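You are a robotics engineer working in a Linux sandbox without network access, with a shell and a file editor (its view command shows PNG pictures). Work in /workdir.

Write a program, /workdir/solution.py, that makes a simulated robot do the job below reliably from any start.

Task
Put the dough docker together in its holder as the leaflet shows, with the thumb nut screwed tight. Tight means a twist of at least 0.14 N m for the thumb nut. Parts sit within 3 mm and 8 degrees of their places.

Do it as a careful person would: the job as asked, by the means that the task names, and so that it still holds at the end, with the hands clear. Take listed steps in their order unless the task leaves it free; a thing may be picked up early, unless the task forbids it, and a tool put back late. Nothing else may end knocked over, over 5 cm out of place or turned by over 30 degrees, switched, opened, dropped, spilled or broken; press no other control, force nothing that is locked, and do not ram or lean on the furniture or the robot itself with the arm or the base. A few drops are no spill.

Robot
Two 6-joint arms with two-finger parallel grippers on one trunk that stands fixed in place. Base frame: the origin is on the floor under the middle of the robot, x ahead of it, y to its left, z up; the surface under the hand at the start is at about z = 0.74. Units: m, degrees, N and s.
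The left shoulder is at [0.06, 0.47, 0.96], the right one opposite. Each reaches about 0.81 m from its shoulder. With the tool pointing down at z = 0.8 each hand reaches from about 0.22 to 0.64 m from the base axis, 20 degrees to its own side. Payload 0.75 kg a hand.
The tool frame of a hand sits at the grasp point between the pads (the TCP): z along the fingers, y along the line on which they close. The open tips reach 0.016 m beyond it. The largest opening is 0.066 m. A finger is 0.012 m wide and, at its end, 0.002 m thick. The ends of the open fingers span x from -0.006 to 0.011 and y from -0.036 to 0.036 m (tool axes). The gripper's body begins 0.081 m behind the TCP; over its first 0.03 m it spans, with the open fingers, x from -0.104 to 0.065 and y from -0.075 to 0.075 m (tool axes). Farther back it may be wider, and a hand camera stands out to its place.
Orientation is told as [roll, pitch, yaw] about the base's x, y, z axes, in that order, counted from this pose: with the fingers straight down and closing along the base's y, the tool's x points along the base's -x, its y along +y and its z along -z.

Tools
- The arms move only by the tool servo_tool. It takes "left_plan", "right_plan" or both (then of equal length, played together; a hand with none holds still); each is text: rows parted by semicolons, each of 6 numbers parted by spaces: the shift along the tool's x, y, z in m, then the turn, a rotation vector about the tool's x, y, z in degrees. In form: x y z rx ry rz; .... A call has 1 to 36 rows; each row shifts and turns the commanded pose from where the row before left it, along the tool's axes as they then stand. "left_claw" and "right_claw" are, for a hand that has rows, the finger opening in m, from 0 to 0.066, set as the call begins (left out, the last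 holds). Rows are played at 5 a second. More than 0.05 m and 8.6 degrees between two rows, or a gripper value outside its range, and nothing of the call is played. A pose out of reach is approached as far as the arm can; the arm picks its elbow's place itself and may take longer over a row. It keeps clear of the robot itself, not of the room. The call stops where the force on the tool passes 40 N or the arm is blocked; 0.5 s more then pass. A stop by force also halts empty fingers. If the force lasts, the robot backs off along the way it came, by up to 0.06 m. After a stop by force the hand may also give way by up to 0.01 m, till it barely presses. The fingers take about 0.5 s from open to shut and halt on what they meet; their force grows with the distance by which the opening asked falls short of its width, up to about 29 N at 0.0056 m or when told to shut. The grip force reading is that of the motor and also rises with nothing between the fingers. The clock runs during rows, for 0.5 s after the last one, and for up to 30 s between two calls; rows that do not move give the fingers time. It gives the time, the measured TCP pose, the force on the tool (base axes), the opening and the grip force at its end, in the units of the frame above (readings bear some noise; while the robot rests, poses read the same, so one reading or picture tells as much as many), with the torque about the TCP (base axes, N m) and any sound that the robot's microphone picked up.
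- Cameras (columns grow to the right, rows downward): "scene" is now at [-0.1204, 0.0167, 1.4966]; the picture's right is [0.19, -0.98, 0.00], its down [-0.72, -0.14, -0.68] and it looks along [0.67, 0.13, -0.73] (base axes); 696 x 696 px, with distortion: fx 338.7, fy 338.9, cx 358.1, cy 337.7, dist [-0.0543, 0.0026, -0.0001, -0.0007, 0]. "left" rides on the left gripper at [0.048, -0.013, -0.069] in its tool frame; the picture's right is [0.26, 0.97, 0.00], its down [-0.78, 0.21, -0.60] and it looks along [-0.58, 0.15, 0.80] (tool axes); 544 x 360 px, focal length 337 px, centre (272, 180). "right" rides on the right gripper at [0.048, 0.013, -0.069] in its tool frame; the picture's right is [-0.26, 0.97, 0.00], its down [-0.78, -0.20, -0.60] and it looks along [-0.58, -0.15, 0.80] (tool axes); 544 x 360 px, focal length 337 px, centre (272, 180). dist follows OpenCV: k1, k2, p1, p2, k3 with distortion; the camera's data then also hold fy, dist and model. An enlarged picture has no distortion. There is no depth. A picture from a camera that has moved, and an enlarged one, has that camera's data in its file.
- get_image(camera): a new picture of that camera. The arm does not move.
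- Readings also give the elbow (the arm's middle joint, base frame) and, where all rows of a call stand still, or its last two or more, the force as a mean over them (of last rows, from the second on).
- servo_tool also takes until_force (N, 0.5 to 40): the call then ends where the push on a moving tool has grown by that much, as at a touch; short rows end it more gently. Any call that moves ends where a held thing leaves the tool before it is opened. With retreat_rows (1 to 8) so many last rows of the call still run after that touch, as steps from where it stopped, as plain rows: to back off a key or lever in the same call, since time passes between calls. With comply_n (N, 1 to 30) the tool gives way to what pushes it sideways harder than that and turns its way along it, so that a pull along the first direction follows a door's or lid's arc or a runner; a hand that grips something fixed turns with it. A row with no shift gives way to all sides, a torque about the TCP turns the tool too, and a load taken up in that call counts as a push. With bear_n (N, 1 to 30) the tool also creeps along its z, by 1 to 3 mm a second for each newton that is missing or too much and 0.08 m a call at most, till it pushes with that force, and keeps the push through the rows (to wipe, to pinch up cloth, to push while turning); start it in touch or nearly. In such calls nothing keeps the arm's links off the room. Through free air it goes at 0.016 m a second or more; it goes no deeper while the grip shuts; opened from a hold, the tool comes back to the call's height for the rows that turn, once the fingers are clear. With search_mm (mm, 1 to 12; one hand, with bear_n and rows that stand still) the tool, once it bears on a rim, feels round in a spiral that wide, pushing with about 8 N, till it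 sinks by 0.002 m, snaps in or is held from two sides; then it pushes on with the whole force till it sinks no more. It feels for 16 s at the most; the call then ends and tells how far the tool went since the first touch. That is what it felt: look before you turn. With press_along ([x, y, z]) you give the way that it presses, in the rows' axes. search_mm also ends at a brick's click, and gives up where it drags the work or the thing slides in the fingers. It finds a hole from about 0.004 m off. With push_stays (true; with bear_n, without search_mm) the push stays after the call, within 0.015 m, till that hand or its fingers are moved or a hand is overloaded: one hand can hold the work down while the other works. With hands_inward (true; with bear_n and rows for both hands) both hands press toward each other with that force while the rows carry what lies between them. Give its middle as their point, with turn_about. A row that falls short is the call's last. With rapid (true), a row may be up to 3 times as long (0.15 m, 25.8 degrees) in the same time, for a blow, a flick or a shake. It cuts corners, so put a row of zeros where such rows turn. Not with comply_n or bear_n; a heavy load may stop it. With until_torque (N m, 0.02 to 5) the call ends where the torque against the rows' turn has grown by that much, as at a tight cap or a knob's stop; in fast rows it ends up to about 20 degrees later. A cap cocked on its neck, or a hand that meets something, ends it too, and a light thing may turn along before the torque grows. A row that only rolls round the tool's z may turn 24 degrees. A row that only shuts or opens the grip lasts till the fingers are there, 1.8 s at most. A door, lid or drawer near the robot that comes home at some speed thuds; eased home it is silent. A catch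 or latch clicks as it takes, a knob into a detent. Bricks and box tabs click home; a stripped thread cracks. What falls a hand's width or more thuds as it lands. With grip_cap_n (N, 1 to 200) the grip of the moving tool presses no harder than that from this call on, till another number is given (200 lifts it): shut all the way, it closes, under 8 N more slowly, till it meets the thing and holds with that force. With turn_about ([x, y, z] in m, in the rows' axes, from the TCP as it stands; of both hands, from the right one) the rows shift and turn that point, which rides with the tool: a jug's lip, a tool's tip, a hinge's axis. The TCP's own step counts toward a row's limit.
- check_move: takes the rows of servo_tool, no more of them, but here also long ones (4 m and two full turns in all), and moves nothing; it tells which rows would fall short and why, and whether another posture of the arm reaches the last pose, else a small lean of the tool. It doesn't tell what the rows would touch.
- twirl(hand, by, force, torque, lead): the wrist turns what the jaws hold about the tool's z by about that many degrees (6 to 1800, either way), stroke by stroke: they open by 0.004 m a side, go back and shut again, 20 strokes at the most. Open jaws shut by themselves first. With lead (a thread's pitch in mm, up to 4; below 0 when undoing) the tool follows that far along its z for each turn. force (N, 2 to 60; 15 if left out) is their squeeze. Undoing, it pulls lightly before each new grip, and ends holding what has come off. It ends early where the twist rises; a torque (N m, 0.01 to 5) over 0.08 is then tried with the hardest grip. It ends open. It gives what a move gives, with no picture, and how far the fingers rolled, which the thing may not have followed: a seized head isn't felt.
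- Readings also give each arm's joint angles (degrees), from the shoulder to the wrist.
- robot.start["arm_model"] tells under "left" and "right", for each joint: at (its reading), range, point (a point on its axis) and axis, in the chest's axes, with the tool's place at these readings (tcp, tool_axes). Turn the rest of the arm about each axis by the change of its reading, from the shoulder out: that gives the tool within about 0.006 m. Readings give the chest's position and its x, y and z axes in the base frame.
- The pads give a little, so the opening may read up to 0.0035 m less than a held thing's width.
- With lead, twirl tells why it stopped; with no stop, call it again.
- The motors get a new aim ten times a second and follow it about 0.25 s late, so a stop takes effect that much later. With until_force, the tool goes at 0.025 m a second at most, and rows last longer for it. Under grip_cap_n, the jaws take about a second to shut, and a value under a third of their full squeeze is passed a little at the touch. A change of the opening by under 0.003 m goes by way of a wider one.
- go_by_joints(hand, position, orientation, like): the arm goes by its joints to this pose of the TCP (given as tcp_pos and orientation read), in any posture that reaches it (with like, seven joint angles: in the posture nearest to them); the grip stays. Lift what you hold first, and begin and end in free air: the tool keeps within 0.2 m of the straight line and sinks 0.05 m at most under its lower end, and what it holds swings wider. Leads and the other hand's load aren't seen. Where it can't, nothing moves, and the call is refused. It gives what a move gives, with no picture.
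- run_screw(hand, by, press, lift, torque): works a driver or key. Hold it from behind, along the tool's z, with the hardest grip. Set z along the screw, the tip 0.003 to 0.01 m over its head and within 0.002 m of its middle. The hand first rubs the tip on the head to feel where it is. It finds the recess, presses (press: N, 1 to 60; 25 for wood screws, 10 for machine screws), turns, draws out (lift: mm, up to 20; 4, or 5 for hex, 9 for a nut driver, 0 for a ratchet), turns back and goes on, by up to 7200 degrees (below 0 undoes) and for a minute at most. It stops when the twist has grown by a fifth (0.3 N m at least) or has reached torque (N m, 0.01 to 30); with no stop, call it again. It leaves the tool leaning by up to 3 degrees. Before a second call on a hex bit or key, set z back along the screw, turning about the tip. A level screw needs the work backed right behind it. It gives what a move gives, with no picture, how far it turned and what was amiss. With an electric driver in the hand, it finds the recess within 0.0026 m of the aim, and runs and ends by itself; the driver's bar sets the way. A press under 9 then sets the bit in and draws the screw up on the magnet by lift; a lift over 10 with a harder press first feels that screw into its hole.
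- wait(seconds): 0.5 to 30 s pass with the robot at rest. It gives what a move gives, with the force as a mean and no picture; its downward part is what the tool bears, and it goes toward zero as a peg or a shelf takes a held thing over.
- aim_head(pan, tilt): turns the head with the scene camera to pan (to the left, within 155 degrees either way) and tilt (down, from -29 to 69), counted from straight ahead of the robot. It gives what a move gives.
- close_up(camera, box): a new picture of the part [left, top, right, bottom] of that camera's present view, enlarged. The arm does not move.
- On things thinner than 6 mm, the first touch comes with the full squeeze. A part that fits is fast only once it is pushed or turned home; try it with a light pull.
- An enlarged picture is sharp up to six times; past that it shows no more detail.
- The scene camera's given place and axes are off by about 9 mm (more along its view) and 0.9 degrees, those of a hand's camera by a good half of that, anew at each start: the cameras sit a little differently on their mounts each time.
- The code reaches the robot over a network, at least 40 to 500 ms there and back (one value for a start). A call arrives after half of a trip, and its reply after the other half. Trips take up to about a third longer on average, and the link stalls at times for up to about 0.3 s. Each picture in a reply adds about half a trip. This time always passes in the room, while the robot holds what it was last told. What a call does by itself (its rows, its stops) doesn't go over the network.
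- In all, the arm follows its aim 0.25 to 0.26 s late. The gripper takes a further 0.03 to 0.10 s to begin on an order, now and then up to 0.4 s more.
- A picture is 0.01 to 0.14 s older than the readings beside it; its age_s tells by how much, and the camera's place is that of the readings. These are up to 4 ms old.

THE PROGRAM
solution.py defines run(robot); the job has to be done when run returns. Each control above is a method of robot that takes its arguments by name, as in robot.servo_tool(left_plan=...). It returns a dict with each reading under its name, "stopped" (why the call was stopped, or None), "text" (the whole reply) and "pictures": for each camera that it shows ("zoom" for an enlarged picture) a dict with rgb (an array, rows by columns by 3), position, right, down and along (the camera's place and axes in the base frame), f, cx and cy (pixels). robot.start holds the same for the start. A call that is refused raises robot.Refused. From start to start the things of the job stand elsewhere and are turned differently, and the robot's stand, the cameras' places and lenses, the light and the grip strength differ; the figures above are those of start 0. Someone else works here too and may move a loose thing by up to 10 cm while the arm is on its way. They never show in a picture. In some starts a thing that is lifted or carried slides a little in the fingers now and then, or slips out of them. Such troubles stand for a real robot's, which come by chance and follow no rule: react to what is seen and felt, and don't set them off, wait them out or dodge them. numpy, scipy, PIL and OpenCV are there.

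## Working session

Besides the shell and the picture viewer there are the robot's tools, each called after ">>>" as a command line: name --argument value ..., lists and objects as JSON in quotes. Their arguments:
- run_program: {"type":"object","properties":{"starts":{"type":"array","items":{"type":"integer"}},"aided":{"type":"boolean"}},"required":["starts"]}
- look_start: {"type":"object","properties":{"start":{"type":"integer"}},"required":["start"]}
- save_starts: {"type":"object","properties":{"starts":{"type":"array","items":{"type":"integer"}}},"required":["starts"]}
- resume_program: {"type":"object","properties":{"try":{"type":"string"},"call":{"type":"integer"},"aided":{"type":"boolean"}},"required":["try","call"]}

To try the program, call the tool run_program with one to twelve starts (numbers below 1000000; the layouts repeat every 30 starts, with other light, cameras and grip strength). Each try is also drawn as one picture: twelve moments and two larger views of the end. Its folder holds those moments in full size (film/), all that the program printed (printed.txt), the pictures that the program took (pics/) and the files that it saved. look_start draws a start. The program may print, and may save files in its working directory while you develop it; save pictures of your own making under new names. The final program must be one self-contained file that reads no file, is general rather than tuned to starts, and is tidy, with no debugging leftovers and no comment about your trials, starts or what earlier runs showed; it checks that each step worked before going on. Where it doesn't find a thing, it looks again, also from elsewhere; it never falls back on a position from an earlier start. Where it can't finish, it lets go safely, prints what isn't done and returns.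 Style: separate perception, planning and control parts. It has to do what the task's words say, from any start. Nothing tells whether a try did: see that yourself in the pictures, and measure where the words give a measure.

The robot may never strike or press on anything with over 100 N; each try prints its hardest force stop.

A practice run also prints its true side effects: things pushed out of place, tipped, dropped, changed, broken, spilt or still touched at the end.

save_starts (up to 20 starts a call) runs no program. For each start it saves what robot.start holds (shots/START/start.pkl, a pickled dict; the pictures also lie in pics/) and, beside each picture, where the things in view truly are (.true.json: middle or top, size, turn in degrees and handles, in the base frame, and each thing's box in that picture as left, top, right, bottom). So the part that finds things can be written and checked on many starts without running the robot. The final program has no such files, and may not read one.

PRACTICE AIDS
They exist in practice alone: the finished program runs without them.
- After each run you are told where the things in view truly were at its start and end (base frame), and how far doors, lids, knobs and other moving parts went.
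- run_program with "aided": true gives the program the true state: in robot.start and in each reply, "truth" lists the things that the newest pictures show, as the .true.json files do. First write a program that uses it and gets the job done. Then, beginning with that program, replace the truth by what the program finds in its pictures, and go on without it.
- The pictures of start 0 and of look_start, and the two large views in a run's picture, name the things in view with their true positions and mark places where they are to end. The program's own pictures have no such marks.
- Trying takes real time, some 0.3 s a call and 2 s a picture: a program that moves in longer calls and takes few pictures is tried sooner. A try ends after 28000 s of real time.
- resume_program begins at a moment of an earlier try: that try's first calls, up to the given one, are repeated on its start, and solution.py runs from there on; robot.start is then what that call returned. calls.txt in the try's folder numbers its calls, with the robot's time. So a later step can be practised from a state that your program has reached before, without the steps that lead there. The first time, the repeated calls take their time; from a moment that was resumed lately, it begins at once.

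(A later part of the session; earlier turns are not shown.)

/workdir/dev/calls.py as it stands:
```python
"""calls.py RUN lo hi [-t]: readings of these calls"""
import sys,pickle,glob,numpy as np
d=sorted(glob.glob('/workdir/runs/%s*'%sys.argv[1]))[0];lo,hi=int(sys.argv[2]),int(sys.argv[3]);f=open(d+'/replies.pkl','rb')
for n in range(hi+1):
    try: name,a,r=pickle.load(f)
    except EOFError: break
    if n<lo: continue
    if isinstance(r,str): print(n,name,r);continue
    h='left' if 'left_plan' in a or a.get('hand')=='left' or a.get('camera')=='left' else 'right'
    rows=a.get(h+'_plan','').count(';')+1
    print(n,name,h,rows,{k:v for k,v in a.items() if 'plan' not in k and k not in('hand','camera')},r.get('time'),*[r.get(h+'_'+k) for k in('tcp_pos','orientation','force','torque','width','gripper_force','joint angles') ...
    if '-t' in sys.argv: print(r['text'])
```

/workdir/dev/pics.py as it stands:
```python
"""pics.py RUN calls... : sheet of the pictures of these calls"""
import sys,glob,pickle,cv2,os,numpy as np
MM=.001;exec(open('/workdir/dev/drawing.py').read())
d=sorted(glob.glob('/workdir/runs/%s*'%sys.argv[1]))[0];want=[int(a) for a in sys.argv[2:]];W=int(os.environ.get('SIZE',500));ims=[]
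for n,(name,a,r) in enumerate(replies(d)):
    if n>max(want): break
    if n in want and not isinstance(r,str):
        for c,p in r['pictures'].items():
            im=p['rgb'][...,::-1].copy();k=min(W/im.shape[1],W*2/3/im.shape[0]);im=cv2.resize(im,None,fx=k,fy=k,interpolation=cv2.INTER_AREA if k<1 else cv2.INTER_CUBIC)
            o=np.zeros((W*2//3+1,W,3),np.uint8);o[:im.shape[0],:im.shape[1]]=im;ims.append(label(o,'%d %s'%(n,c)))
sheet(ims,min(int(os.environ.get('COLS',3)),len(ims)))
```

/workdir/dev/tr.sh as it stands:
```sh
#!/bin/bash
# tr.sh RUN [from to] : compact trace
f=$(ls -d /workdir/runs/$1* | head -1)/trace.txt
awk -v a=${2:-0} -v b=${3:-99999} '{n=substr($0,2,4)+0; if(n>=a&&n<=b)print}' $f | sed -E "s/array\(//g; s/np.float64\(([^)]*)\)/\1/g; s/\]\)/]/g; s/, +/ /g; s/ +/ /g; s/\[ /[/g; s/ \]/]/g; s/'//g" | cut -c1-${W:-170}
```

View /tmp/a.png

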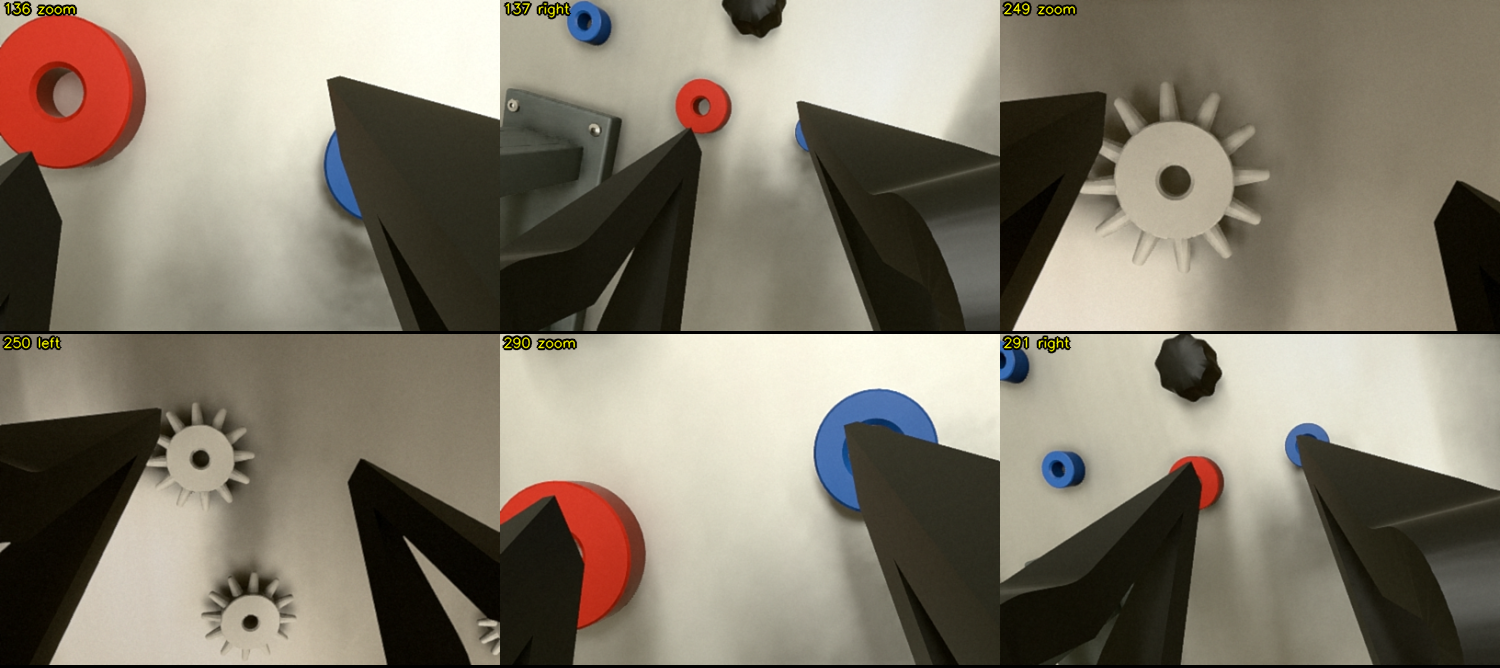

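```bash
cd /workdir; W=200 dev/tr.sh 020_start10 0 240 | grep -v -E "miss| \+ |lower" | head -120
```

```text
[8 15.6] holder (0.92 [418.7 116.1 749.6])
[11 19.9] anchor 0.96 0.99
[14 31.0] holder by hand 0.68 ([404.4 140. 729.9] [-0.9 -0.3])
[14 31.0] holder [400. 138.3 740.] -90.2 leaflet [596.3 7.1 740.] -0.6
[23 41.3] survey 0 0 1 0
[25 56.5] holder by hand 0.77 ([409. 114.6 728.3] [0.1 1.8])
[25 56.5] survey 0 0 0 0
[25 56.5] tidy wheel spacer [310.1 29.7 744.9] Relay 0.8 [290. 98.3 744.9]
[28 72.9] fit wheel spacer 0.95 ([8.1 -11.7 1.4] [-1.9 -3.] 0.0) {exit: 0.62 rim: 0.98 bore: 0.94 foot: 1.0}
[31 76.5] fit wheel spacer 0.85 ([1. 1.5 1.3] [-1.5 -3.1] 0.0) {exit: 0.4 rim: 0.86 bore: 0.81 foot: 1.0}
[35 83.4] grip wheel spacer 20.1 9.5 [-1.0 3.2 0.8]
[47 101.6] fit wheel spacer 0.89 ([-3.8 3.7 -0.5] [-0.3 -2.7] 0.0) {exit: 1.0 rim: 0.92 bore: 0.7 foot: 1.0}
[48 103.8] tidy wheel spacer [368. -154.4 744.9] Relay 0.6 [290. -121.7 744.9]
[51 116.7] fit wheel spacer 0.51 ([2.6 -17.3 4.3] [-0.3 3.5] -0.0) {exit: 0.83 rim: 0.52 bore: 0.66 foot: 0.0}
[53 119.2] fit wheel spacer 1.0 ([0.5 -4.8 -2.9] [-0.9 1.1] -0.0) {exit: 1.0 rim: 1.0 bore: 1.0 foot: 1.0}
[58 127.8] grip wheel spacer 20.4 9.5 [-1.0 -0.8 2.5]
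[70 144.8] fit wheel spacer 0.97 ([-0.4 -0.7 0.3] [-1. 0.8] -0.0) {exit: 1.0 rim: 1.0 bore: 1.0 foot: 0.76}
[71 146.8] tidy end bush [508.7 -204.5 745.5] Relay 0.6 [290. 18.3 745.5]
[73 150.9] fit end bush 0.99 ([2.7 -19.7 -0.] [-0.7 1.9] 0.0) {exit: 1.0 rim: 1.0 bore: 1.0 foot: 0.94}
[74 150.9] TROUBLE a end bush is not where it was
[74 150.9] tidy wheel spacer [220.4 83.9 744.9] Relay 0.2 [490. 158.3 744.9]
[78 169.8] fit wheel spacer 1.0 ([-1.4 -11.5 -2.2] [0. -1.3] 0.0) {exit: 1.0 rim: 1.0 bore: 1.0 foot: 1.0}
[80 172.4] fit wheel spacer 0.91 ([0.4 -0.8 1.] [-0.1 -1.2] -0.0) {exit: 1.0 rim: 0.98 bore: 0.81 foot: 0.79}
[82 177.0] grip wheel spacer 19.7 10.2 [-1.0 1.7 2.1]
[96 200.2] fit wheel spacer 0.86 ([0.2 1.9 -0.3] [-0.2 -1.2] 0.0) {rim: 1.0 bore: 0.74 foot: 0.58}
[97 202.1] tidy pin wheel [472. 85. 746.] Relay 2.2 [530. 98.3 746.]
[99 210.1] fit pin wheel 0.9 ([1.2 -9.9 -6.1] [-0.1 -2.9] 7.0) {exit: 1.0 rim: 0.96 bore: 1.0 pins: 0.8}
[99 210.1] squared 36.0 -1.0
[103 215.5] fit pin wheel 0.8 ([0.7 1.7 0.9] [-0.7 -4.5] 8.0) {exit: 1.0 rim: 0.92 bore: 0.66 pins: 0.73}
[106 220.0] eased [0.1 0.5 4.] [-3.7 2.7 -0.7]
[107 222.6] grip pin wheel 55.4 10.0 [1.5 -1.1 0.2]
[122 244.5] fit pin wheel 0.8 ([-1.9 3.1 2.1] [1. -2.7] -4.1) {exit: 0.92 rim: 0.88 bore: 1.0 pins: 0.64}
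[123 247.5] tidy end bush [511.4 -224.1 745.5] Relay 0.6 [290. 38.3 745.5]
[126 260.7] fit end bush 0.98 ([-0.9 3.2 -0.1] [-0.4 0.2] 0.0) {exit: 0.75 rim: 1.0 bore: 1.0 foot: 1.0}
[130 265.5] fit end bush 1.0 ([0.2 0.9 -0.2] [-0.4 0.3] 0.0) {exit: 1.0 rim: 1.0 bore: 1.0 foot: 1.0}
[134 272.5] grip end bush 26.5 9.6 [0.5 1.5 4.7]
[147 295.7] fit end bush 0.97 ([0.8 -4.6 -0.4] [-0.9 1.6] -0.0) {exit: 1.0 rim: 1.0 bore: 1.0 foot: 0.73}
[149 306.8] === part 0 end bush [291. 37.1 745.5] left heading 90.0 tilt 15.0 station 160.0 0.0 cost 0.5
[153 317.1] tip 0.4 ([409.6 139.7 912.7] [9.5 1.3 -20.3] [3.1 -0.6]) {face: 0.19 cone: 0.28 flanks: 0.79}
[155 319.0] tip 0.45 ([407.4 139.2 925.6] [11.1 -0.5 -7.4] [1.5 -1.2]) {face: 0.16 cone: 0.25 flanks: 1.0}
[157 320.8] tip 0.53 ([367.2 129.9 925.8] [-25.3 -11.2 -7.2] [-2.1 -2.4]) {face: 0.41 cone: 0.94 flanks: 0.21}
[157 320.8] axle [366.7 129.3 927.3] [-2.1 -2.4] q [-47.7 25.6 81.2 7.8 60. 149.3]
[160 333.1] fit end bush 0.93 ([-0.6 9.9 -5.2] [-0.2 -3.3] -0.0) {exit: 0.67 rim: 1.0 bore: 1.0 foot: 0.71}
[162 335.6] fit end bush 0.99 ([-1.2 2.1 1.] [-0.3 -3.] 0.0) {exit: 0.92 rim: 1.0 bore: 1.0 foot: 1.0}
[165 339.8] eased [-1. 1. 0.2] [-4.2 6.4 6.3]
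[166 342.6] grip end bush 26.2 9.8 [-1.4 4.2 2.4]
[171 356.9] fit end bush 0.91 ([-1.6 -0.9 -0.9] [-0.6 -3.2] -0.0) {exit: 0.92 rim: 0.98 bore: 0.81}
[173 360.7] on tip [-0.7 -0.3 -7.4] [0.3 -1.1 1.7] 2.5
[174 362.9] down [-0.3 0.1 -69.2] [0.3 -1.6 1.6] 26.2
[176 366.6] === part 1 pin wheel [420.2 363.4 746.] left heading 0.0 tilt 20.0 station 29.8 0.0 cost 0.1
[180 379.0] tip 0.48 ([365.1 129.1 927.9] [-1.5 -0.2 0.6] [-1.7 0.9]) {face: 0.31 cone: 0.38 flanks: 0.79}
[182 380.8] tip 0.55 ([379.8 121.3 907.4] [9.7 -10. -19.8] [-3.6 -1.4]) {face: 0.28 cone: 0.81 flanks: 0.57}
[184 383.1] tip 0.52 ([385. 116.1 898.3] [5.2 -5.2 -9.2] [-4.2 -3.9]) {face: 0.12 cone: 0.84 flanks: 0.61}
[185 383.1] fit end bush 0.02 ([12.6 3.1 13.4] [-4.3 -3.9] -0.0) {rim: 0.02}
[185 383.1] stack 1 None
[185 383.1] TROUBLE the end bush does not show at its place on the axle
[193 389.8] survey 0 0 0 0
[193 389.8] tidy end bush [384.2 -203.1 745.5] Relay 0.6 [290. -1.7 745.5]
[195 404.6] fit end bush 0.95 ([3.2 -20. 0.] [-0.9 1.7] 0.0) {exit: 0.45 rim: 1.0 bore: 1.0 foot: 1.0}
[196 404.6] TROUBLE a end bush is not where it was
[196 404.6] tidy end bush [387.3 -223.1 745.5] Relay 0.7 [290. -1.7 745.5]
[198 414.1] fit end bush 0.99 ([-1.4 2.9 -0.8] [-0.2 0.] 0.0) {exit: 0.92 rim: 1.0 bore: 1.0 foot: 1.0}
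[200 416.4] fit end bush 0.98 ([-0. 1.2 0.3] [-0.2 0.1] 0.0) {exit: 1.0 rim: 1.0 bore: 0.94 foot: 1.0}
[205 424.8] grip end bush 26.9 10.2 [-2.3 -2.3 0.3]
[218 445.0] fit end bush 0.95 ([2.7 0.4 0.4] [-0.2 0.1] -0.0) {exit: 1.0 rim: 1.0 bore: 0.81 foot: 1.0}
[220 454.9] === part 0 end bush [291.2 -0.5 745.5] left heading 95.0 tilt 15.0 station 160.0 0.0 cost 0.4
[224 465.2] tip 0.52 ([352. 122. 925.3] [-14.7 -7.3 -2.] [-4.5 -0.3]) {face: 0.38 cone: 0.94 flanks: 0.21}
[226 467.0] tip 0.51 ([343.4 116.5 922.5] [-8.6 -5.5 -2.7] [-5.5 -1.3]) {face: 0.31 cone: 0.97 flanks: 0.21}
[228 468.9] tip 0.45 ([337.7 113.8 921.2] [-5.7 -2.7 -1.3] [-6.2 -0.7]) {face: 0.19 cone: 0.88 flanks: 0.25}
[228 468.9] TROUBLE the axles tip cant be made out
[228 468.9] === part 0 end bush [291.2 -0.5 745.5] left heading 95.0 tilt 15.0 station 110.0 0.0 cost 0.4
[232 483.9] tip 0.36 ([380.2 130.4 911.4] [13.6 1.1 -15.9] [0.8 2.4]) {face: 0.41 cone: 0.31 flanks: 0.36}
[234 485.8] tip 0.4 ([381.3 131.6 914.1] [16.1 -1.5 -13.2] [3.6 2.9]) {face: 0.28 cone: 0.28 flanks: 0.74}
[236 487.7] tip 0.33 ([341.6 148.7 917.5] [-22.3 11.9 -9.8] [-0.1 1.3]) {face: 0.47 cone: 0.25 flanks: 0.25}
[236 487.7] TROUBLE the axles tip cant be made out
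```

```bash
cd /workdir; python3 dev/pics.py 020_start10 153 155 157 180 182 184 224 232 234
```

```text
(no output)
```

View /tmp/a.png

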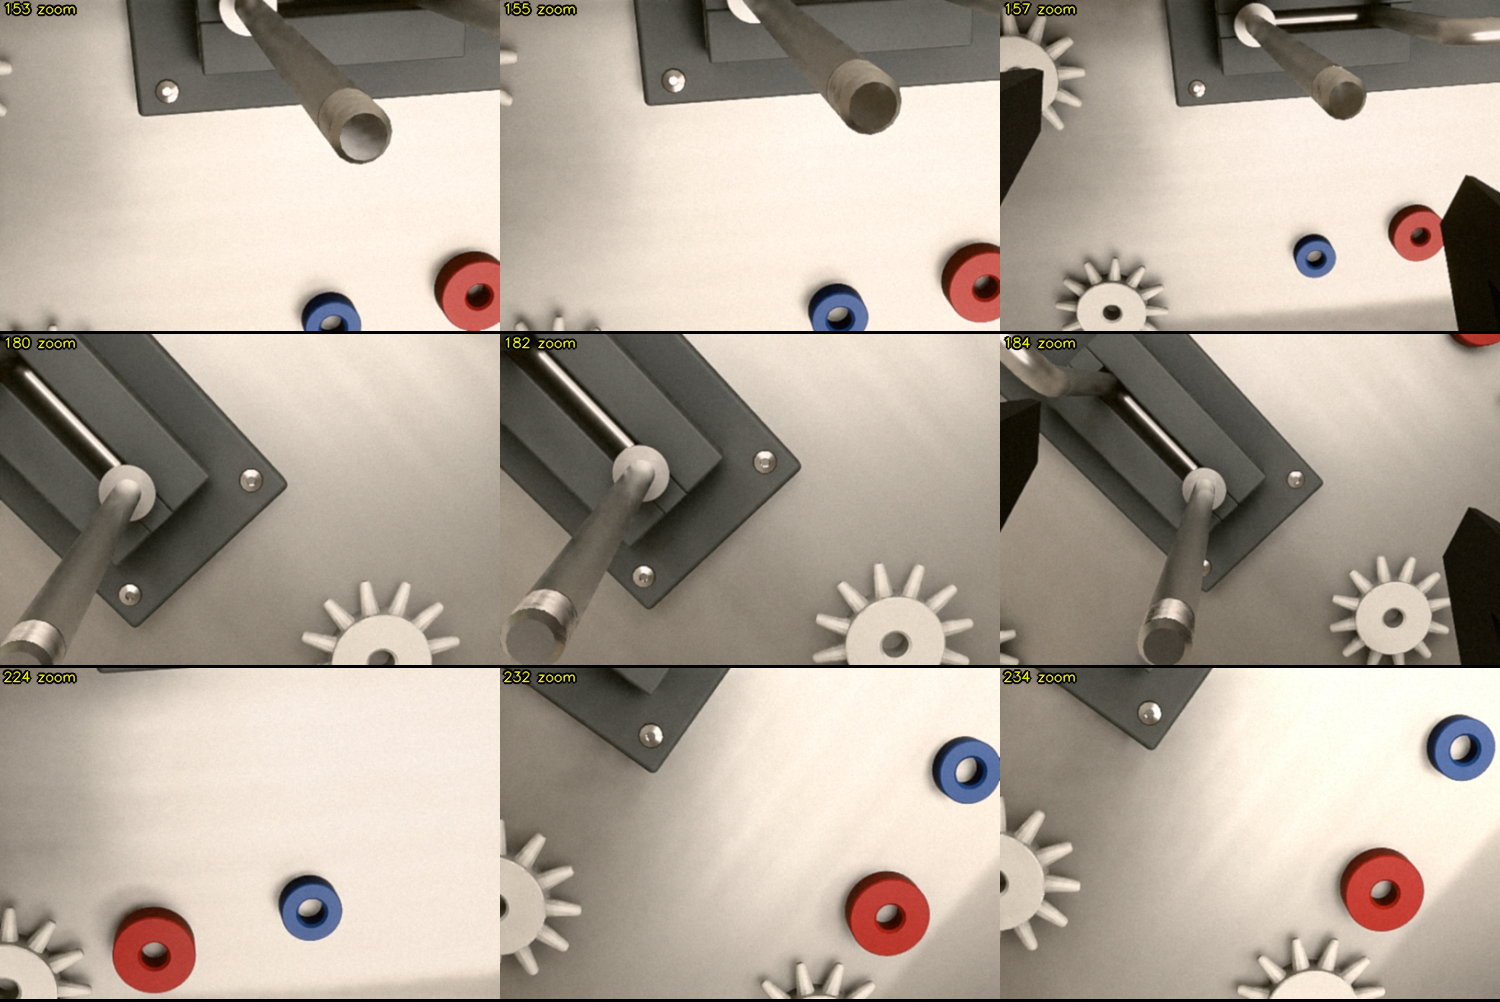

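```bash
cd /workdir; W=180 dev/tr.sh 020_start15 105 180 | grep -v -E " \+ |lower" | head -60; python3 dev/pics.py 020_start15 119 122 128 141 145 151
```

```text
[105 178.8] fit end bush 0.96 ([-7.4 -4.3 2.3] [3.6 2.1] -0.0) {foot: 0.76 rim: 1.0 exit: 0.91 bore: 1.0}
[106 180.3] miss [-0.8 2. -4.2] F [-6.0 4.4 1.5]
[107 181.2] miss [-0.6 0.4 -1.3] F [-6.9 4.3 2.1]
[108 181.2] fit end bush 0.94 ([-2.4 -1. 1.8] [4.6 2.] 0.0) {rim: 0.98 exit: 0.5 bore: 1.0}
[109 182.3] miss [-0.1 -0.3 0.2] F [-6.9 4.7 1.9]
[110 183.4] touch [1.2 -1.5 3.] [-2.4 2.6 2.9]
[111 186.8] dragged [1.3 -1.5 4.6] [6.3 -3.8 -1.0]
[113 188.2] fit end bush 0.95 ([-3.6 -3.3 2.6] [4.9 2.2] 0.0) {rim: 1.0 exit: 0.4 bore: 1.0}
[114 189.1] tidy pin wheel [629.4 -61.7 746.] Drag 5.6 [0. -70. 0.]
[117 203.7] fit pin wheel 0.96 ([-10.5 -6.5 -5.1] [-2.9 1.5] 7.0) {pins: 0.94 rim: 0.96 exit: 1.0 bore: 1.0}
[118 206.0] miss [-1.3 0. -1.8] F [0.4 0.7 1.4]
[119 206.9] miss [-1.5 -1.2 -2.9] F [-4.8 -1.5 1.8]
[120 207.9] miss [-1.1 0.3 -0.7] F [-3.4 -2.1 1.1]
[121 207.9] fit pin wheel 0.81 ([1.4 -0.2 -0.4] [-2.5 3.2] 6.5) {pins: 0.82 rim: 0.89 exit: 0.12 bore: 0.81}
[122 209.0] miss [2.6 1. 4.5] F [-0.4 -0.5 1.3]
[123 210.0] miss [-1.3 -0.9 -3.1] F [2.0 0.2 2.1]
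[124 210.9] miss [-1.3 -0.5 -2.7] F [-1.0 -1.2 0.7]
[126 212.8] touch [0.2 0.2 0.] [2.6 -1.3 6.5]
[127 216.2] dragged [0.5 0.1 2.] [5.5 2.7 -3.5]
[129 217.6] fit pin wheel 0.1 ([5.6 14.7 21.2] [-3. 3.] -4.5) {pins: 0.16 rim: 0.09 exit: 0.0 bore: 0.0}
[130 218.7] TROUBLE the pin wheel is not where it was left
[134 226.3] survey 0 0 1 0
[136 234.6] holder by hand 0.72 ([505.9 67.7 737.2] [1.1 0.])
[136 234.6] survey 0 0 0 0
[136 234.6] tidy pin wheel [629.1 -62.8 746.] Drag 5.6 [0. -70. 0.]
[139 249.4] fit pin wheel 0.95 ([-10.4 -5. -5.4] [-2.2 0.3] 5.8) {pins: 0.94 rim: 0.95 exit: 0.92 bore: 1.0}
[140 251.7] miss [-1.2 -0.1 -1.4] F [0.9 0.4 2.0]
[141 252.6] miss [-1.7 -0.8 -3.] F [-2.2 -1.2 1.2]
[142 253.6] miss [-1.9 -1.1 -3.3] F [-5.4 -2.4 2.0]
[144 254.5] fit pin wheel 0.83 ([-0.2 0.6 0.1] [-1.9 2.9] 6.5) {rim: 0.82 pins: 0.87 bore: 0.69}
[145 255.7] miss [-1.3 -2.2 -2.2] F [0.5 0.0 1.6]
[146 256.6] miss [-1.6 -0.1 -2.1] F [-2.1 -1.4 1.2]
[147 257.6] miss [-0.4 -1. -2.5] F [0.2 -0.4 1.4]
[149 259.5] touch [0.3 -0. 0.9] [-3.4 -2.4 1.9]
[150 262.9] dragged [-0.5 -0.1 1.1] [4.9 1.6 -2.7]
[152 264.2] fit pin wheel 0.07 ([5.4 16.6 10.4] [-2.2 3.2] -12.6) {pins: 0.15 rim: 0.03 exit: 0.0 bore: 0.0}
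[153 265.4] TROUBLE the pin wheel is not where it was left
[157 272.2] survey 0 0 1 0
[159 280.0] holder by hand 0.73 ([518.5 67.1 728.1] [-3.3 2.4])
[159 280.0] survey 0 0 0 0
[159 280.0] tidy pin wheel [629.4 -65.8 746.] Drag 5.0 [0. -70. 0.]
[161 288.8] fit pin wheel 0.94 ([-10.8 -1.8 -5.3] [-2.6 1.5] 6.9) {pins: 0.96 rim: 0.89 exit: 0.92 bore: 1.0}
[162 290.9] miss [-2.9 -2.1 -4.1] F [-3.9 -2.6 1.9]
[163 292.1] miss [2. 1.3 6.6] F [0.8 0.3 -4.0]
[164 293.0] miss [0.1 0.5 3.2] F [-1.2 -0.4 2.2]
[166 294.1] fit pin wheel 0.8 ([-0.2 -0.3 -0.7] [-4.3 1.8] 6.8) {pins: 0.77 rim: 0.88 exit: 1.0 bore: 0.61}
[167 295.3] miss [-2.2 -2. -2.8] F [-3.9 -2.2 2.6]
[168 296.2] miss [-2.5 -1.6 -2.9] F [-5.1 -3.5 2.2]
[169 297.2] miss [-1.3 0. -3.1] F [-4.9 -2.7 3.0]
[171 299.5] touch [-0.2 -0.8 -0.4] [-0.1 0.0 8.2]
[172 303.1] dragged [-1.8 0.2 1.6] [5.3 2.2 -3.2]
[174 304.5] fit pin wheel 0.08 ([6.1 16.3 18.] [-4. 2.1] -13.0) {pins: 0.14 rim: 0.05 exit: 0.0 bore: 0.0}
[175 305.6] TROUBLE the pin wheel is not where it was left
[179 312.0] survey 0 0 1 0Traceback (most recent call last):
  File "/workdir/dev/pics.py", line 11, in <module>
    sheet(ims,min(int(os.environ.get('COLS',3)),len(ims)))
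    ~~~~~^^^^^^^^^^^^^^^^^^^^^^^^^^^^^^^^^^^^^^^^^^^^^^^^^
  File "<string>", line 15, in sheet
ZeroDivisionError: integer modulo by zero
```

```bash
cd /workdir; python3 dev/pics.py 020_start15 117 121 129 166 174 113; python3 dev/calls.py 020_start15 120 129
```

```text
120 servo_tool right 2 {} 207.9 [0.6276, -0.0644, 0.7896] [48.3, 17.5, -46.0] [-3.4, -2.1, 1.1] [-0.06, -0.06, -0.06] 0.066 0.1 [29.2, 61.3, 0.0, 55.5, 55.6, 27.8, 40.6] 
121 close_up right 1 {'box': [0, 83, 314, 291]} None 
122 servo_tool right 2 {} 209.0 [0.6303, -0.0623, 0.7907] [49.7, 17.3, -45.4] [-0.4, -0.5, 1.3] [0.0, 0.07, 0.07] 0.066 0.1 [29.2, 61.7, 0.0, 55.1, 58.2, 27.2, 37.7] 
123 servo_tool right 2 {} 210.0 [0.6271, -0.0639, 0.7828] [48.5, 17.6, -46.0] [2.0, 0.2, 2.1] [0.04, 0.04, 0.05] 0.0656 0.0 [29.3, 62.1, 0.0, 55.5, 57.2, 27.2, 39.1] 
124 servo_tool right 2 {} 210.9 [0.6272, -0.0632, 0.7832] [48.1, 17.5, -45.8] [-1.0, -1.2, 0.7] [-0.01, -0.02, 0.01] 0.066 0.1 [29.3, 62.3, 0.0, 54.8, 55.8, 27.9, 40.3] 
125 servo_tool right 2 {} 211.9 [0.6271, -0.0636, 0.7828] [47.9, 17.6, -45.9] [-3.4, -2.8, 2.6] [0.0, -0.03, -0.07] 0.066 0.1 [29.3, 62.3, 0.0, 54.8, 55.5, 27.9, 40.8] 
126 servo_tool right 2 {} 212.8 [0.6284, -0.0628, 0.782] [49.1, 17.8, -46.0] [2.6, -1.3, 6.5] [-0.11, 0.27, 0.14] 0.0653 0.1 [29.3, 62.4, 0.0, 55.4, 58.8, 26.8, 37.6] 
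127 servo_tool right 14 {} 216.2 [0.6287, -0.1329, 0.784] [49.3, 17.0, -45.6] [5.5, 2.7, -3.5] [-0.04, -0.07, -0.06] 0.066 0.1 [22.7, 55.8, 0.0, 69.0, 71.9, 28.8, 18.2] 
128 servo_tool right 4 {} 217.6 [0.6295, -0.1328, 0.7988] [49.6, 17.0, -45.5] [5.0, 3.7, -3.3] [0.0, -0.07, -0.07] 0.066 0.1 [22.7, 54.1, 0.0, 69.3, 69.9, 29.3, 20.5] 
129 close_up right 1 {'box': [0, 57, 391, 315]} None 
```

View /tmp/a.png

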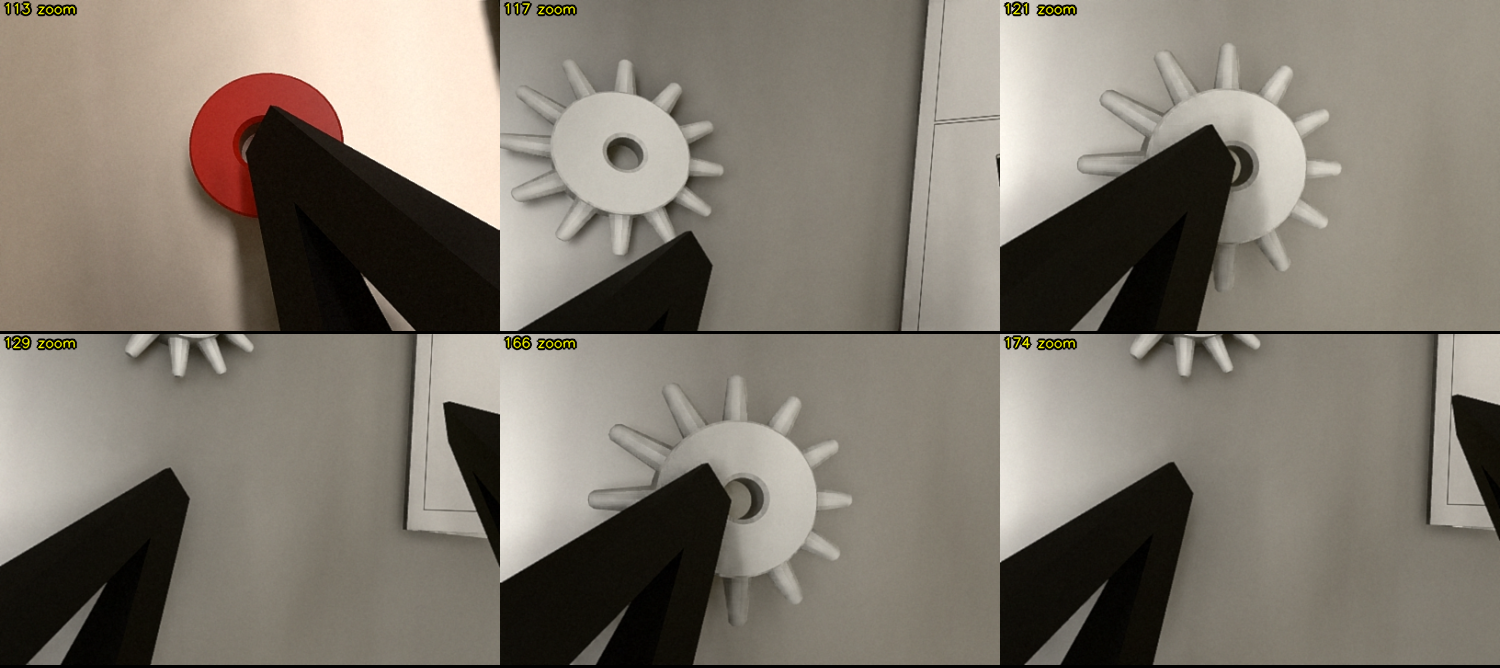

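```bash
cd /workdir; W=180 dev/tr.sh 020_start4 372 455 | grep -v -E " \+ (wheel|end|thumb)|lower" | head -70; python3 dev/calls.py 020_start4 386 392;  python3 dev/calls.py 020_start4 414 422
```

```text
[372 775.8] down [-0.4 0.4 -43.9] [0.2 1.1 2.0] 19.7
[376 788.1] === part 11 pin wheel [534. 116.9 746.] left heading 185.0 tilt 35.0 station 149.5 0.0 cost 1.0
[380 798.3] tip 0.85 ([506.5 -29.8 930.2] [0.3 0.7 0.9] [-0.9 -3.2]) {cone: 0.78 face: 1.0 flanks: 0.75}
[381 798.3] fit wheel spacer 1.0 ([0.7 0.6 -1.6] [-0.6 -3.6] 0.0) {rim: 1.0}
[381 798.3] stack 11 1.6
[381 798.3] axle [506.4 -30.4 929.2] [-1.3 -3.7] q [-52. 57.1 35.3 14.5 55.7 153.7]
[383 804.1] fit pin wheel 0.83 ([6.8 -9.2 -2.8] [1.1 -0.4] -15.0) {rim: 0.89 exit: 0.75 bore: 1.0 pins: 0.74}
[383 804.1] squared 193.0 -2.0
[384 807.0] miss [-0.2 -0.9 1.1] F [-4.5 5.0 2.2]
[385 807.0] fit pin wheel 0.7 ([-0.8 -1.9 2.3] [-0.2 -1.6] -14.4) {rim: 0.74 exit: 0.43 bore: 1.0 pins: 0.62}
[386 808.8] miss [0.6 -1.1 2.1] F [-5.5 5.4 4.3]
[387 809.9] miss [1. -2.5 2.2] F [1.2 -3.7 8.9]
[388 811.0] eased [0.1 -1. 1.9] [-1.6 1.7 -1.9]
[389 813.6] grip pin wheel 55.2 9.9 [0.0 0.1 0.0]
[392 820.0] heard: thud
[392 820.0] STOP stopped in row 17 (left hand): the held thing left the tool; the commanded pose is now the measured one F [0.9 -1.2 2.0] T [-0.04 -0.01 -0.05]
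[392 820.0] TROUBLE the left arm fell short: stopped in row 17 (left hand): the held thing left the tool; the commanded pose is now the measured one
[399 830.5] + pin wheel [519.4 59.6 746.]
[399 830.5] survey 0 0 0 0
[399 830.5] === part 11 pin wheel [519.4 59.6 746.] left heading 90.0 tilt 35.0 station 149.5 0.0 cost 0.9
[403 846.5] tip 0.73 ([506.5 -29.7 930.1] [0.1 0.7 0.9] [-0.6 -1.9]) {cone: 0.59 face: 1.0 flanks: 0.57}
[404 846.5] fit wheel spacer 1.0 ([0.8 1.5 -1.6] [-0.3 -2.7] 0.0) {rim: 1.0 bore: 1.0}
[404 846.5] stack 11 1.7
[404 846.5] axle [506.3 -30.4 929.1] [-1. -3.3] q [-52.1 57. 35.2 14.7 55.7 153.4]
[407 859.4] fit pin wheel 0.85 ([-0.6 -9.4 -10.4] [2.1 -1.] -0.6) {rim: 0.88 exit: 0.54 bore: 1.0 pins: 0.83}
[407 859.4] squared 90.0 0.6
[408 862.5] miss [-1.7 0.1 -0.4] F [-7.1 3.8 1.6]
[409 862.5] fit pin wheel 0.79 ([-3.3 -0.7 1.1] [-1.2 -2.3] -0.3) {rim: 0.81 exit: 1.0 bore: 0.78 pins: 0.75}
[410 864.3] miss [1. 1.2 2.1] F [-1.3 3.6 13.6]
[411 865.4] eased [0.1 0.3 1.7] [5.5 -3.6 -1.1]
[412 867.9] grip pin wheel 55.4 9.7 [1.8 -1.5 -0.1]
[417 883.1] fit pin wheel 0.83 ([0.2 -2.1 1.4] [-0. -4.2] -1.9) {rim: 0.88 exit: 0.93 bore: 0.94 pins: 0.73}
[418 885.1] miss [-1. 0.3 -1.9] F [5.1 -7.7 0.3]
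[419 886.2] miss [-0.5 0.5 -1.4] F [-0.2 -0.1 -1.1]
[420 887.5] miss [0.5 -0.3 3.4] F [0.6 0.3 -1.5]
[422 890.9] STOP stopped in row 5 (left hand): the held thing left the tool; the commanded pose is now the measured one F [2.3 -2.3 0.0] T [0.06 0.1 0.01]
[422 890.9] TROUBLE the left arm fell short: stopped in row 5 (left hand): the held thing left the tool; the commanded pose is now the measured one
[430 903.0] survey 0 0 1 0
[432 914.7] holder by hand 0.69 ([482.8 0.8 731.8] [-1.4 -2.9])
[432 914.7] survey 0 0 1 0
[435 930.2] holder by hand 0.59 ([494. -22.3 718.] [0.6 -0.5])
[435 930.2] survey 0 0 1 0
[438 945.3] holder by hand 0.67 ([488.1 -17.2 746.6] [0.4 -1.9])
[438 945.3] survey 0 0 1 0
[440 951.8] holder by hand 0.7 ([485.1 -13.9 738.] [2.4 -5.3])
[440 951.8] survey 0 0 1 0
[442 957.9] holder by hand 0.66 ([486.6 -14.1 747.3] [1. -1.4])
[442 957.9] survey 0 0 1 0
[444 964.9] holder by hand 0.56 ([489.2 -14.9 735.2] [1.9 -2.2])
[444 964.9] survey 0 0 1 0
[447 978.7] holder by hand 0.57 ([493.3 -25.5 716.3] [0.2 4.4])
[447 978.7] survey 0 0 1 0
[450 993.0] holder by hand 0.74 ([485.7 -14.8 743.2] [1.4 -3.5])
[450 993.0] TROUBLE there is no pin wheel to be had
[455 1000.1] survey 0 0 1 0
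386 servo_tool left 2 {} 808.8 [0.5354, 0.1022, 0.7583] [-1.2, 34.7, -167.6] [-5.5, 5.4, 4.3] [0.16, 0.05, 0.15] 0.066 0.1 [47.4, 56.1, 0.0, 65.1, -41.8, 49.0, -94.4] 
387 servo_tool left 2 {} 809.9 [0.5355, 0.1008, 0.7582] [-1.5, 35.8, -168.8] [1.2, -3.7, 8.9] [0.5, 0.11, 0.2] 0.066 0.1 [47.6, 56.1, 0.0, 65.7, -43.6, 48.3, -93.8] 
388 servo_tool left 2 {} 811.0 [0.5349, 0.1022, 0.7581] [-1.0, 34.7, -167.7] [-1.6, 1.7, -1.9] [-0.1, -0.04, -0.1] 0.066 0.3 [47.3, 55.9, 0.0, 65.6, -41.9, 48.5, -94.4] 
389 servo_tool left 5 {'grip_cap_n': 12.0, 'left_claw': 0.0} 813.6 [0.537, 0.1019, 0.762] [-0.9, 35.1, -167.4] [0.0, 0.1, 0.0] [-0.08, 0.05, -0.01] 0.0552 9.9 [47.3, 55.8, 0.0, 65.0, -42.0, 49.1, -94.4] 
390 servo_tool left 1 {} 814.5 [0.5344, 0.1031, 0.7701] [-1.4, 34.8, -167.7] [5.4, -5.0, -3.0] [0.01, 0.01, -0.04] 0.0552 9.5 [47.4, 54.5, 0.0, 65.9, -41.4, 49.8, -95.2] 
391 servo_tool left 3 {} 815.9 [0.5351, 0.1024, 0.8149] [-1.2, 34.7, -167.8] [-1.2, 1.1, -1.8] [-0.06, -0.08, -0.07] 0.0552 10.0 [47.3, 49.8, 0.0, 65.7, -38.7, 53.3, -99.4] 
392 servo_tool left 26 {} 820.0 [0.5151, 0.11, 1.0464] [-2.0, 30.7, -174.3] [0.9, -1.2, 2.0] [-0.04, -0.01, -0.05] 0.0451 0.2 [46.8, 35.1, 0.0, 46.0, -25.5, 81.5, -127.1] stopped in row 17 (left hand): the held thing left the tool; the commanded pose is now the measured one
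414 servo_tool left 4 {} 870.8 [0.5206, 0.0529, 0.8128] [-0.4, 33.9, 90.0] [5.6, -3.3, -2.1] [-0.04, -0.07, 0.03] 0.0554 9.9 [33.6, 52.8, 0.0, 59.9, 35.6, 52.4, 105.3] 
415 servo_tool left 36 {} 878.8 [0.5181, 0.0151, 0.9758] [28.7, 0.2, -126.5] [-6.9, 6.2, -2.5] [-0.08, -0.05, 0.02] 0.0554 9.6 [46.3, 44.1, 0.0, 42.7, -5.4, 65.0, -79.3] 
416 servo_tool left 18 {} 883.1 [0.498, -0.0304, 0.9687] [-3.8, 33.3, 147.6] [-0.3, -1.0, 1.3] [0.1, 0.05, 0.06] 0.0554 9.8 [53.2, 49.4, 0.0, 35.7, -16.4, 65.4, -155.2] 
417 close_up left 1 {'box': [60, 13, 469, 284]} None 
418 servo_tool left 4 {} 885.1 [0.4994, -0.0258, 0.9473] [-3.5, 34.5, 147.6] [5.1, -7.7, 0.3] [0.07, 0.09, 0.02] 0.0554 9.6 [52.9, 46.7, 0.0, 45.4, -17.6, 57.4, -153.0] 
419 servo_tool left 2 {} 886.2 [0.4999, -0.0256, 0.9478] [-3.4, 34.6, 148.0] [-0.2, -0.1, -1.1] [0.01, 0.03, 0.0] 0.0554 9.9 [52.9, 46.7, 0.0, 45.4, -17.7, 57.4, -152.7] 
420 servo_tool left 2 {} 887.5 [0.5008, -0.0263, 0.9525] [-3.3, 35.0, 148.0] [0.6, 0.3, -1.5] [-0.03, 0.0, 0.01] 0.0554 10.0 [52.9, 46.7, 0.0, 44.6, -17.8, 57.8, -152.8] 
421 servo_tool left 2 {} 888.6 [0.5005, -0.0247, 0.9481] [-3.7, 34.8, 147.8] [5.8, -7.0, -0.1] [0.13, 0.09, 0.04] 0.0554 10.0 [52.8, 46.5, 0.0, 45.6, -18.2, 57.2, -152.5] 
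422 servo_tool left 5 {} 890.9 [0.5002, -0.0258, 0.9369] [-3.1, 34.6, 148.3] [2.3, -2.3, 0.0] [0.06, 0.1, 0.01] 0.0434 0.2 [52.8, 47.0, 0.0, 46.7, -17.9, 55.7, -151.9] stopped in row 5 (left hand): the held thing left the tool; the commanded pose is now the measured one
```

```bash
cd /workdir; W=180 dev/tr.sh 020_start3 226 244 | grep -v -E " \+ |lower"; python3 dev/calls.py 020_start3 238 243; W=180 dev/tr.sh 020_start3 305 320 | grep -v -E " \+ |lower";  python3 dev/calls.py 020_start3 314 319; W=180 dev/tr.sh 020_start12 296 306 | grep -v -E " \+ |lower"; python3 dev/calls.py 020_start12 300 305
```

```text
[226 457.7] === part 7 pin wheel [393.8 168.6 746.] left heading 0.0 tilt 25.0 station 150.1 0.0 cost 0.2
[230 470.9] tip 0.78 ([443.3 19.5 934.8] [-2. -1.1 2.3] [-1.9 -0.4]) {face: 1.0 flanks: 0.71 cone: 0.62}
[231 470.9] fit wheel spacer 0.98 ([-0.6 -0.3 -2.1] [-1.3 -0.7] -0.0) {rim: 0.98}
[231 470.9] stack 7 2.1
[231 470.9] axle [443. 19.3 933.7] [-1.4 -0.2] q [-52.8 43.9 54.3 11. 58.9 153.4]
[234 480.6] fit pin wheel 0.85 ([7. 3.8 -3.] [-0.7 1.3] 14.7) {exit: 0.46 pins: 0.85 rim: 0.93 bore: 0.84}
[234 480.6] squared 14.0 -0.7
[235 483.3] miss [2.3 0. 0.3] F [1.5 -0.3 1.4]
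[236 483.3] fit pin wheel 0.74 ([-0.6 -0.2 -0.3] [1.1 3.6] 14.4) {exit: 0.23 pins: 0.75 rim: 0.74 bore: 0.91}
[237 485.3] miss [-0.8 0.4 1.2] F [1.0 -0.5 5.5]
[238 486.4] miss [-0.6 0.4 1.1] F [2.3 0.5 12.8]
[239 487.5] eased [-0.6 0.5 1.2] [-4.1 3.2 4.1]
[240 490.2] grip pin wheel 55.5 9.9 [-3.5 2.4 4.2]
[243 494.0] STOP stopped in row 1 (left hand): the held thing left the tool; the commanded pose is now the measured one F [0.7 -0.1 -1.2] T [0.03 -0.03 0.0]
[243 494.0] TROUBLE the left arm fell short: stopped in row 1 (left hand): the held thing left the tool; the commanded pose is now the measured one
238 servo_tool left 2 {} 486.4 [0.4037, 0.1766, 0.7551] [-2.6, 25.7, 13.1] [2.3, 0.5, 12.8] [0.54, 0.32, -0.11] 0.066 0.0 [31.9, 48.0, 0.0, 79.2, 21.0, 71.0, 35.4] 
239 servo_tool left 2 {} 487.5 [0.4037, 0.1766, 0.7552] [-2.6, 25.8, 13.2] [-4.1, 3.2, 4.1] [0.09, -0.02, 0.07] 0.066 0.1 [31.8, 48.0, 0.0, 79.2, 21.1, 71.1, 35.5] 
240 servo_tool left 5 {'grip_cap_n': 12.0, 'left_claw': 0.0} 490.2 [0.4034, 0.177, 0.7549] [-2.5, 26.0, 13.0] [-3.5, 2.4, 4.2] [0.07, 0.01, 0.0] 0.0555 9.9 [31.8, 48.2, 0.0, 79.0, 21.0, 71.4, 35.3] 
241 servo_tool left 3 {} 491.5 [0.4049, 0.177, 0.7675] [-2.6, 25.7, 12.8] [0.6, -0.9, -3.4] [-0.02, -0.07, 0.06] 0.0555 9.8 [31.8, 46.7, 0.0, 79.0, 20.7, 72.5, 35.7] 
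242 servo_tool left 4 {} 493.1 [0.4032, 0.1769, 0.8116] [-2.2, 25.8, 12.9] [-0.6, 0.5, -2.3] [-0.05, -0.04, 0.05] 0.0525 0.0 [32.0, 41.8, 0.0, 78.9, 20.1, 77.5, 37.8] 
243 servo_tool left 36 {} 494.0 [0.4031, 0.1767, 0.8126] [-2.3, 25.8, 12.9] [0.7, -0.1, -1.2] [0.03, -0.03, 0.0] 0.0405 0.1 [32.0, 41.7, 0.0, 78.8, 20.1, 77.6, 37.8] stopped in row 1 (left hand): the held thing left the tool; the commanded pose is now the measured one
[308 641.2] tip 0.86 ([443.2 19.6 935.5] [0.1 0.5 1.6] [-1.7 -0.1]) {face: 1.0 flanks: 0.96 cone: 0.62}
[309 641.2] fit wheel spacer 1.0 ([-0.4 -0.2 -2.6] [-1.4 -0.1] 0.0) {rim: 1.0}
[309 641.2] stack 9 2.6
[309 641.2] axle [442.9 19.4 934.] [-1.3 0.1] q [-53.1 43.7 54.7 11.2 58.9 153.]
[311 646.4] fit pin wheel 0.83 ([2.7 0.5 -0.1] [2.3 0.8] 4.0) {exit: 0.23 pins: 0.77 rim: 0.93 bore: 1.0}
[311 646.4] squared 215.0 1.0
[312 649.2] miss [0. -0.2 -0.1] F [0.2 -0.6 2.7]
[313 649.2] fit pin wheel 0.71 ([-2.8 -1.1 -2.] [0.2 -0.3] 5.1) {exit: 0.92 pins: 0.63 rim: 0.64 bore: 1.0}
[314 651.4] miss [0.6 -0.8 1.] F [0.6 0.4 3.4]
[315 652.5] miss [0.5 -1. 0.7] F [-0.6 -2.2 11.5]
[316 653.6] eased [1.4 -1.3 2.8] [-2.1 0.8 -2.5]
[317 656.3] grip pin wheel 55.5 10.0 [1.6 -0.5 0.7]
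[319 659.7] STOP stopped in row 3 (left hand): the held thing left the tool; the commanded pose is now the measured one F [-1.3 1.0 0.4] T [-0.07 -0.02 -0.02]
[319 659.7] TROUBLE the left arm fell short: stopped in row 3 (left hand): the held thing left the tool; the commanded pose is now the measured one
314 servo_tool left 4 {} 651.4 [0.5263, 0.2702, 0.7564] [-0.2, 23.7, -145.0] [0.6, 0.4, 3.4] [0.11, 0.1, 0.06] 0.066 0.1 [31.6, 42.8, 0.0, 89.1, -32.7, 43.3, -90.2] 
315 servo_tool left 2 {} 652.5 [0.5261, 0.2699, 0.756] [-0.5, 24.2, -145.8] [-0.6, -2.2, 11.5] [0.38, 0.34, 0.23] 0.066 0.0 [31.8, 42.8, 0.0, 89.4, -33.6, 43.1, -89.9] 
316 servo_tool left 2 {} 653.6 [0.5271, 0.2696, 0.7582] [-0.4, 23.7, -145.2] [-2.1, 0.8, -2.5] [-0.07, -0.01, -0.02] 0.066 0.0 [31.6, 42.7, 0.0, 88.8, -32.5, 43.7, -90.6] 
317 servo_tool left 5 {'grip_cap_n': 12.0, 'left_claw': 0.0} 656.3 [0.5279, 0.2694, 0.7594] [-0.3, 23.8, -145.0] [1.6, -0.5, 0.7] [0.05, 0.06, 0.06] 0.0555 10.0 [31.6, 42.7, 0.0, 88.7, -32.6, 43.8, -90.5] 
318 servo_tool left 3 {} 657.7 [0.5274, 0.2707, 0.7683] [-0.4, 23.9, -145.1] [3.8, -2.6, -3.9] [-0.1, -0.06, -0.04] 0.0555 9.5 [31.6, 41.5, 0.0, 89.0, -32.3, 44.7, -91.2] 
319 servo_tool left 3 {} 659.7 [0.5257, 0.2709, 0.8151] [-0.5, 23.8, -145.2] [-1.3, 1.0, 0.4] [-0.07, -0.02, -0.02] 0.0375 0.2 [31.6, 35.8, 0.0, 88.9, -29.4, 49.7, -95.3] stopped in row 3 (left hand): the held thing left the tool; the commanded pose is now the measured one
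[296 631.7] fit wheel spacer 1.0 ([0.7 7.2 -2.3] [-0.9 1.6] -0.0) {rim: 1.0 exit: 1.0 bore: 1.0}
[296 631.7] stack 9 2.3
[296 631.7] axle [453.4 19.6 929.] [-1.4 -1.9] q [-42.5 50.8 42.8 -19.5 70.2 -127.8]
[298 636.9] fit pin wheel 0.83 ([-8. -4.1 -8.8] [-0.7 -0.1] 0.2) {pins: 0.76 rim: 0.88 exit: 0.58 bore: 1.0}
[298 636.9] squared 90.0 -0.2
[299 640.0] miss [-1.4 0.2 1.7] F [-0.2 -1.7 2.1]
[300 640.0] fit pin wheel 0.79 ([-2.4 -4.5 1.6] [1.7 -1.2] 0.1) {pins: 0.67 rim: 0.94 exit: 0.36 bore: 1.0}
[301 642.6] miss [1.2 0.2 1.8] F [-5.0 4.8 4.2]
[302 643.9] miss [1.8 -0.7 1.3] F [-4.8 8.7 17.1]
[303 645.2] eased [1. -1.6 2.8] [-0.1 0.3 -1.9]
[304 647.3] STOP stopped in row 1 (left hand): the held thing left the tool; the commanded pose is now the measured one F [-1.2 -0.5 0.2] T [0.0 -0.06 0.02]
[304 647.3] grip pin wheel 44.7 2.8 [-1.2 -0.5 0.2]
300 close_up left 1 {'box': [81, 12, 433, 245]} None 
301 servo_tool left 4 {} 642.6 [0.4271, 0.108, 0.7521] [0.3, 24.4, 90.4] [-5.0, 4.8, 4.2] [0.04, -0.22, 0.15] 0.0658 0.1 [37.3, 42.2, 0.0, 91.7, 34.4, 35.8, 101.1] 
302 servo_tool left 2 {} 643.9 [0.4276, 0.1073, 0.7515] [-0.1, 25.0, 90.2] [-4.8, 8.7, 17.1] [0.18, -0.43, 0.22] 0.065 0.1 [37.2, 42.3, 0.0, 92.0, 35.6, 35.2, 99.8] 
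303 servo_tool left 2 {} 645.2 [0.427, 0.1062, 0.7531] [0.2, 24.6, 90.0] [-0.1, 0.3, -1.9] [0.02, -0.05, 0.01] 0.0661 0.1 [37.4, 42.3, 0.0, 91.5, 34.6, 36.0, 100.8] 
304 servo_tool left 5 {'grip_cap_n': 12.0, 'left_claw': 0.0} 647.3 [0.4275, 0.1041, 0.7554] [0.3, 24.8, 89.7] [-1.2, -0.5, 0.2] [0.0, -0.06, 0.02] 0.0447 2.8 [37.4, 42.2, 0.0, 91.0, 34.6, 36.5, 100.7] stopped in row 1 (left hand): the held thing left the tool; the commanded pose is now the measured one
305 go_by_joints left 1 {'position': [0.43351472225995974, 0.09867694028322592, 0.7710345362943616], 'orientation': [-1.2985118642060929, 25.997978315488105, 88.93900415888307], 'like': [37.4, 42.2, 0.0, 91.0, 34.6, 36.5, 100.7]} 648.5 [0.4274, 0.1033, 0.7563] [0.2, 25.0, 89.6] [-1.1, 0.8, 4.7] [-0.05, -0.05, -0.01] 0.0342 5.5 [37.4, 42.2, 0.0, 91.0, 34.9, 36.5, 100.4] 
```

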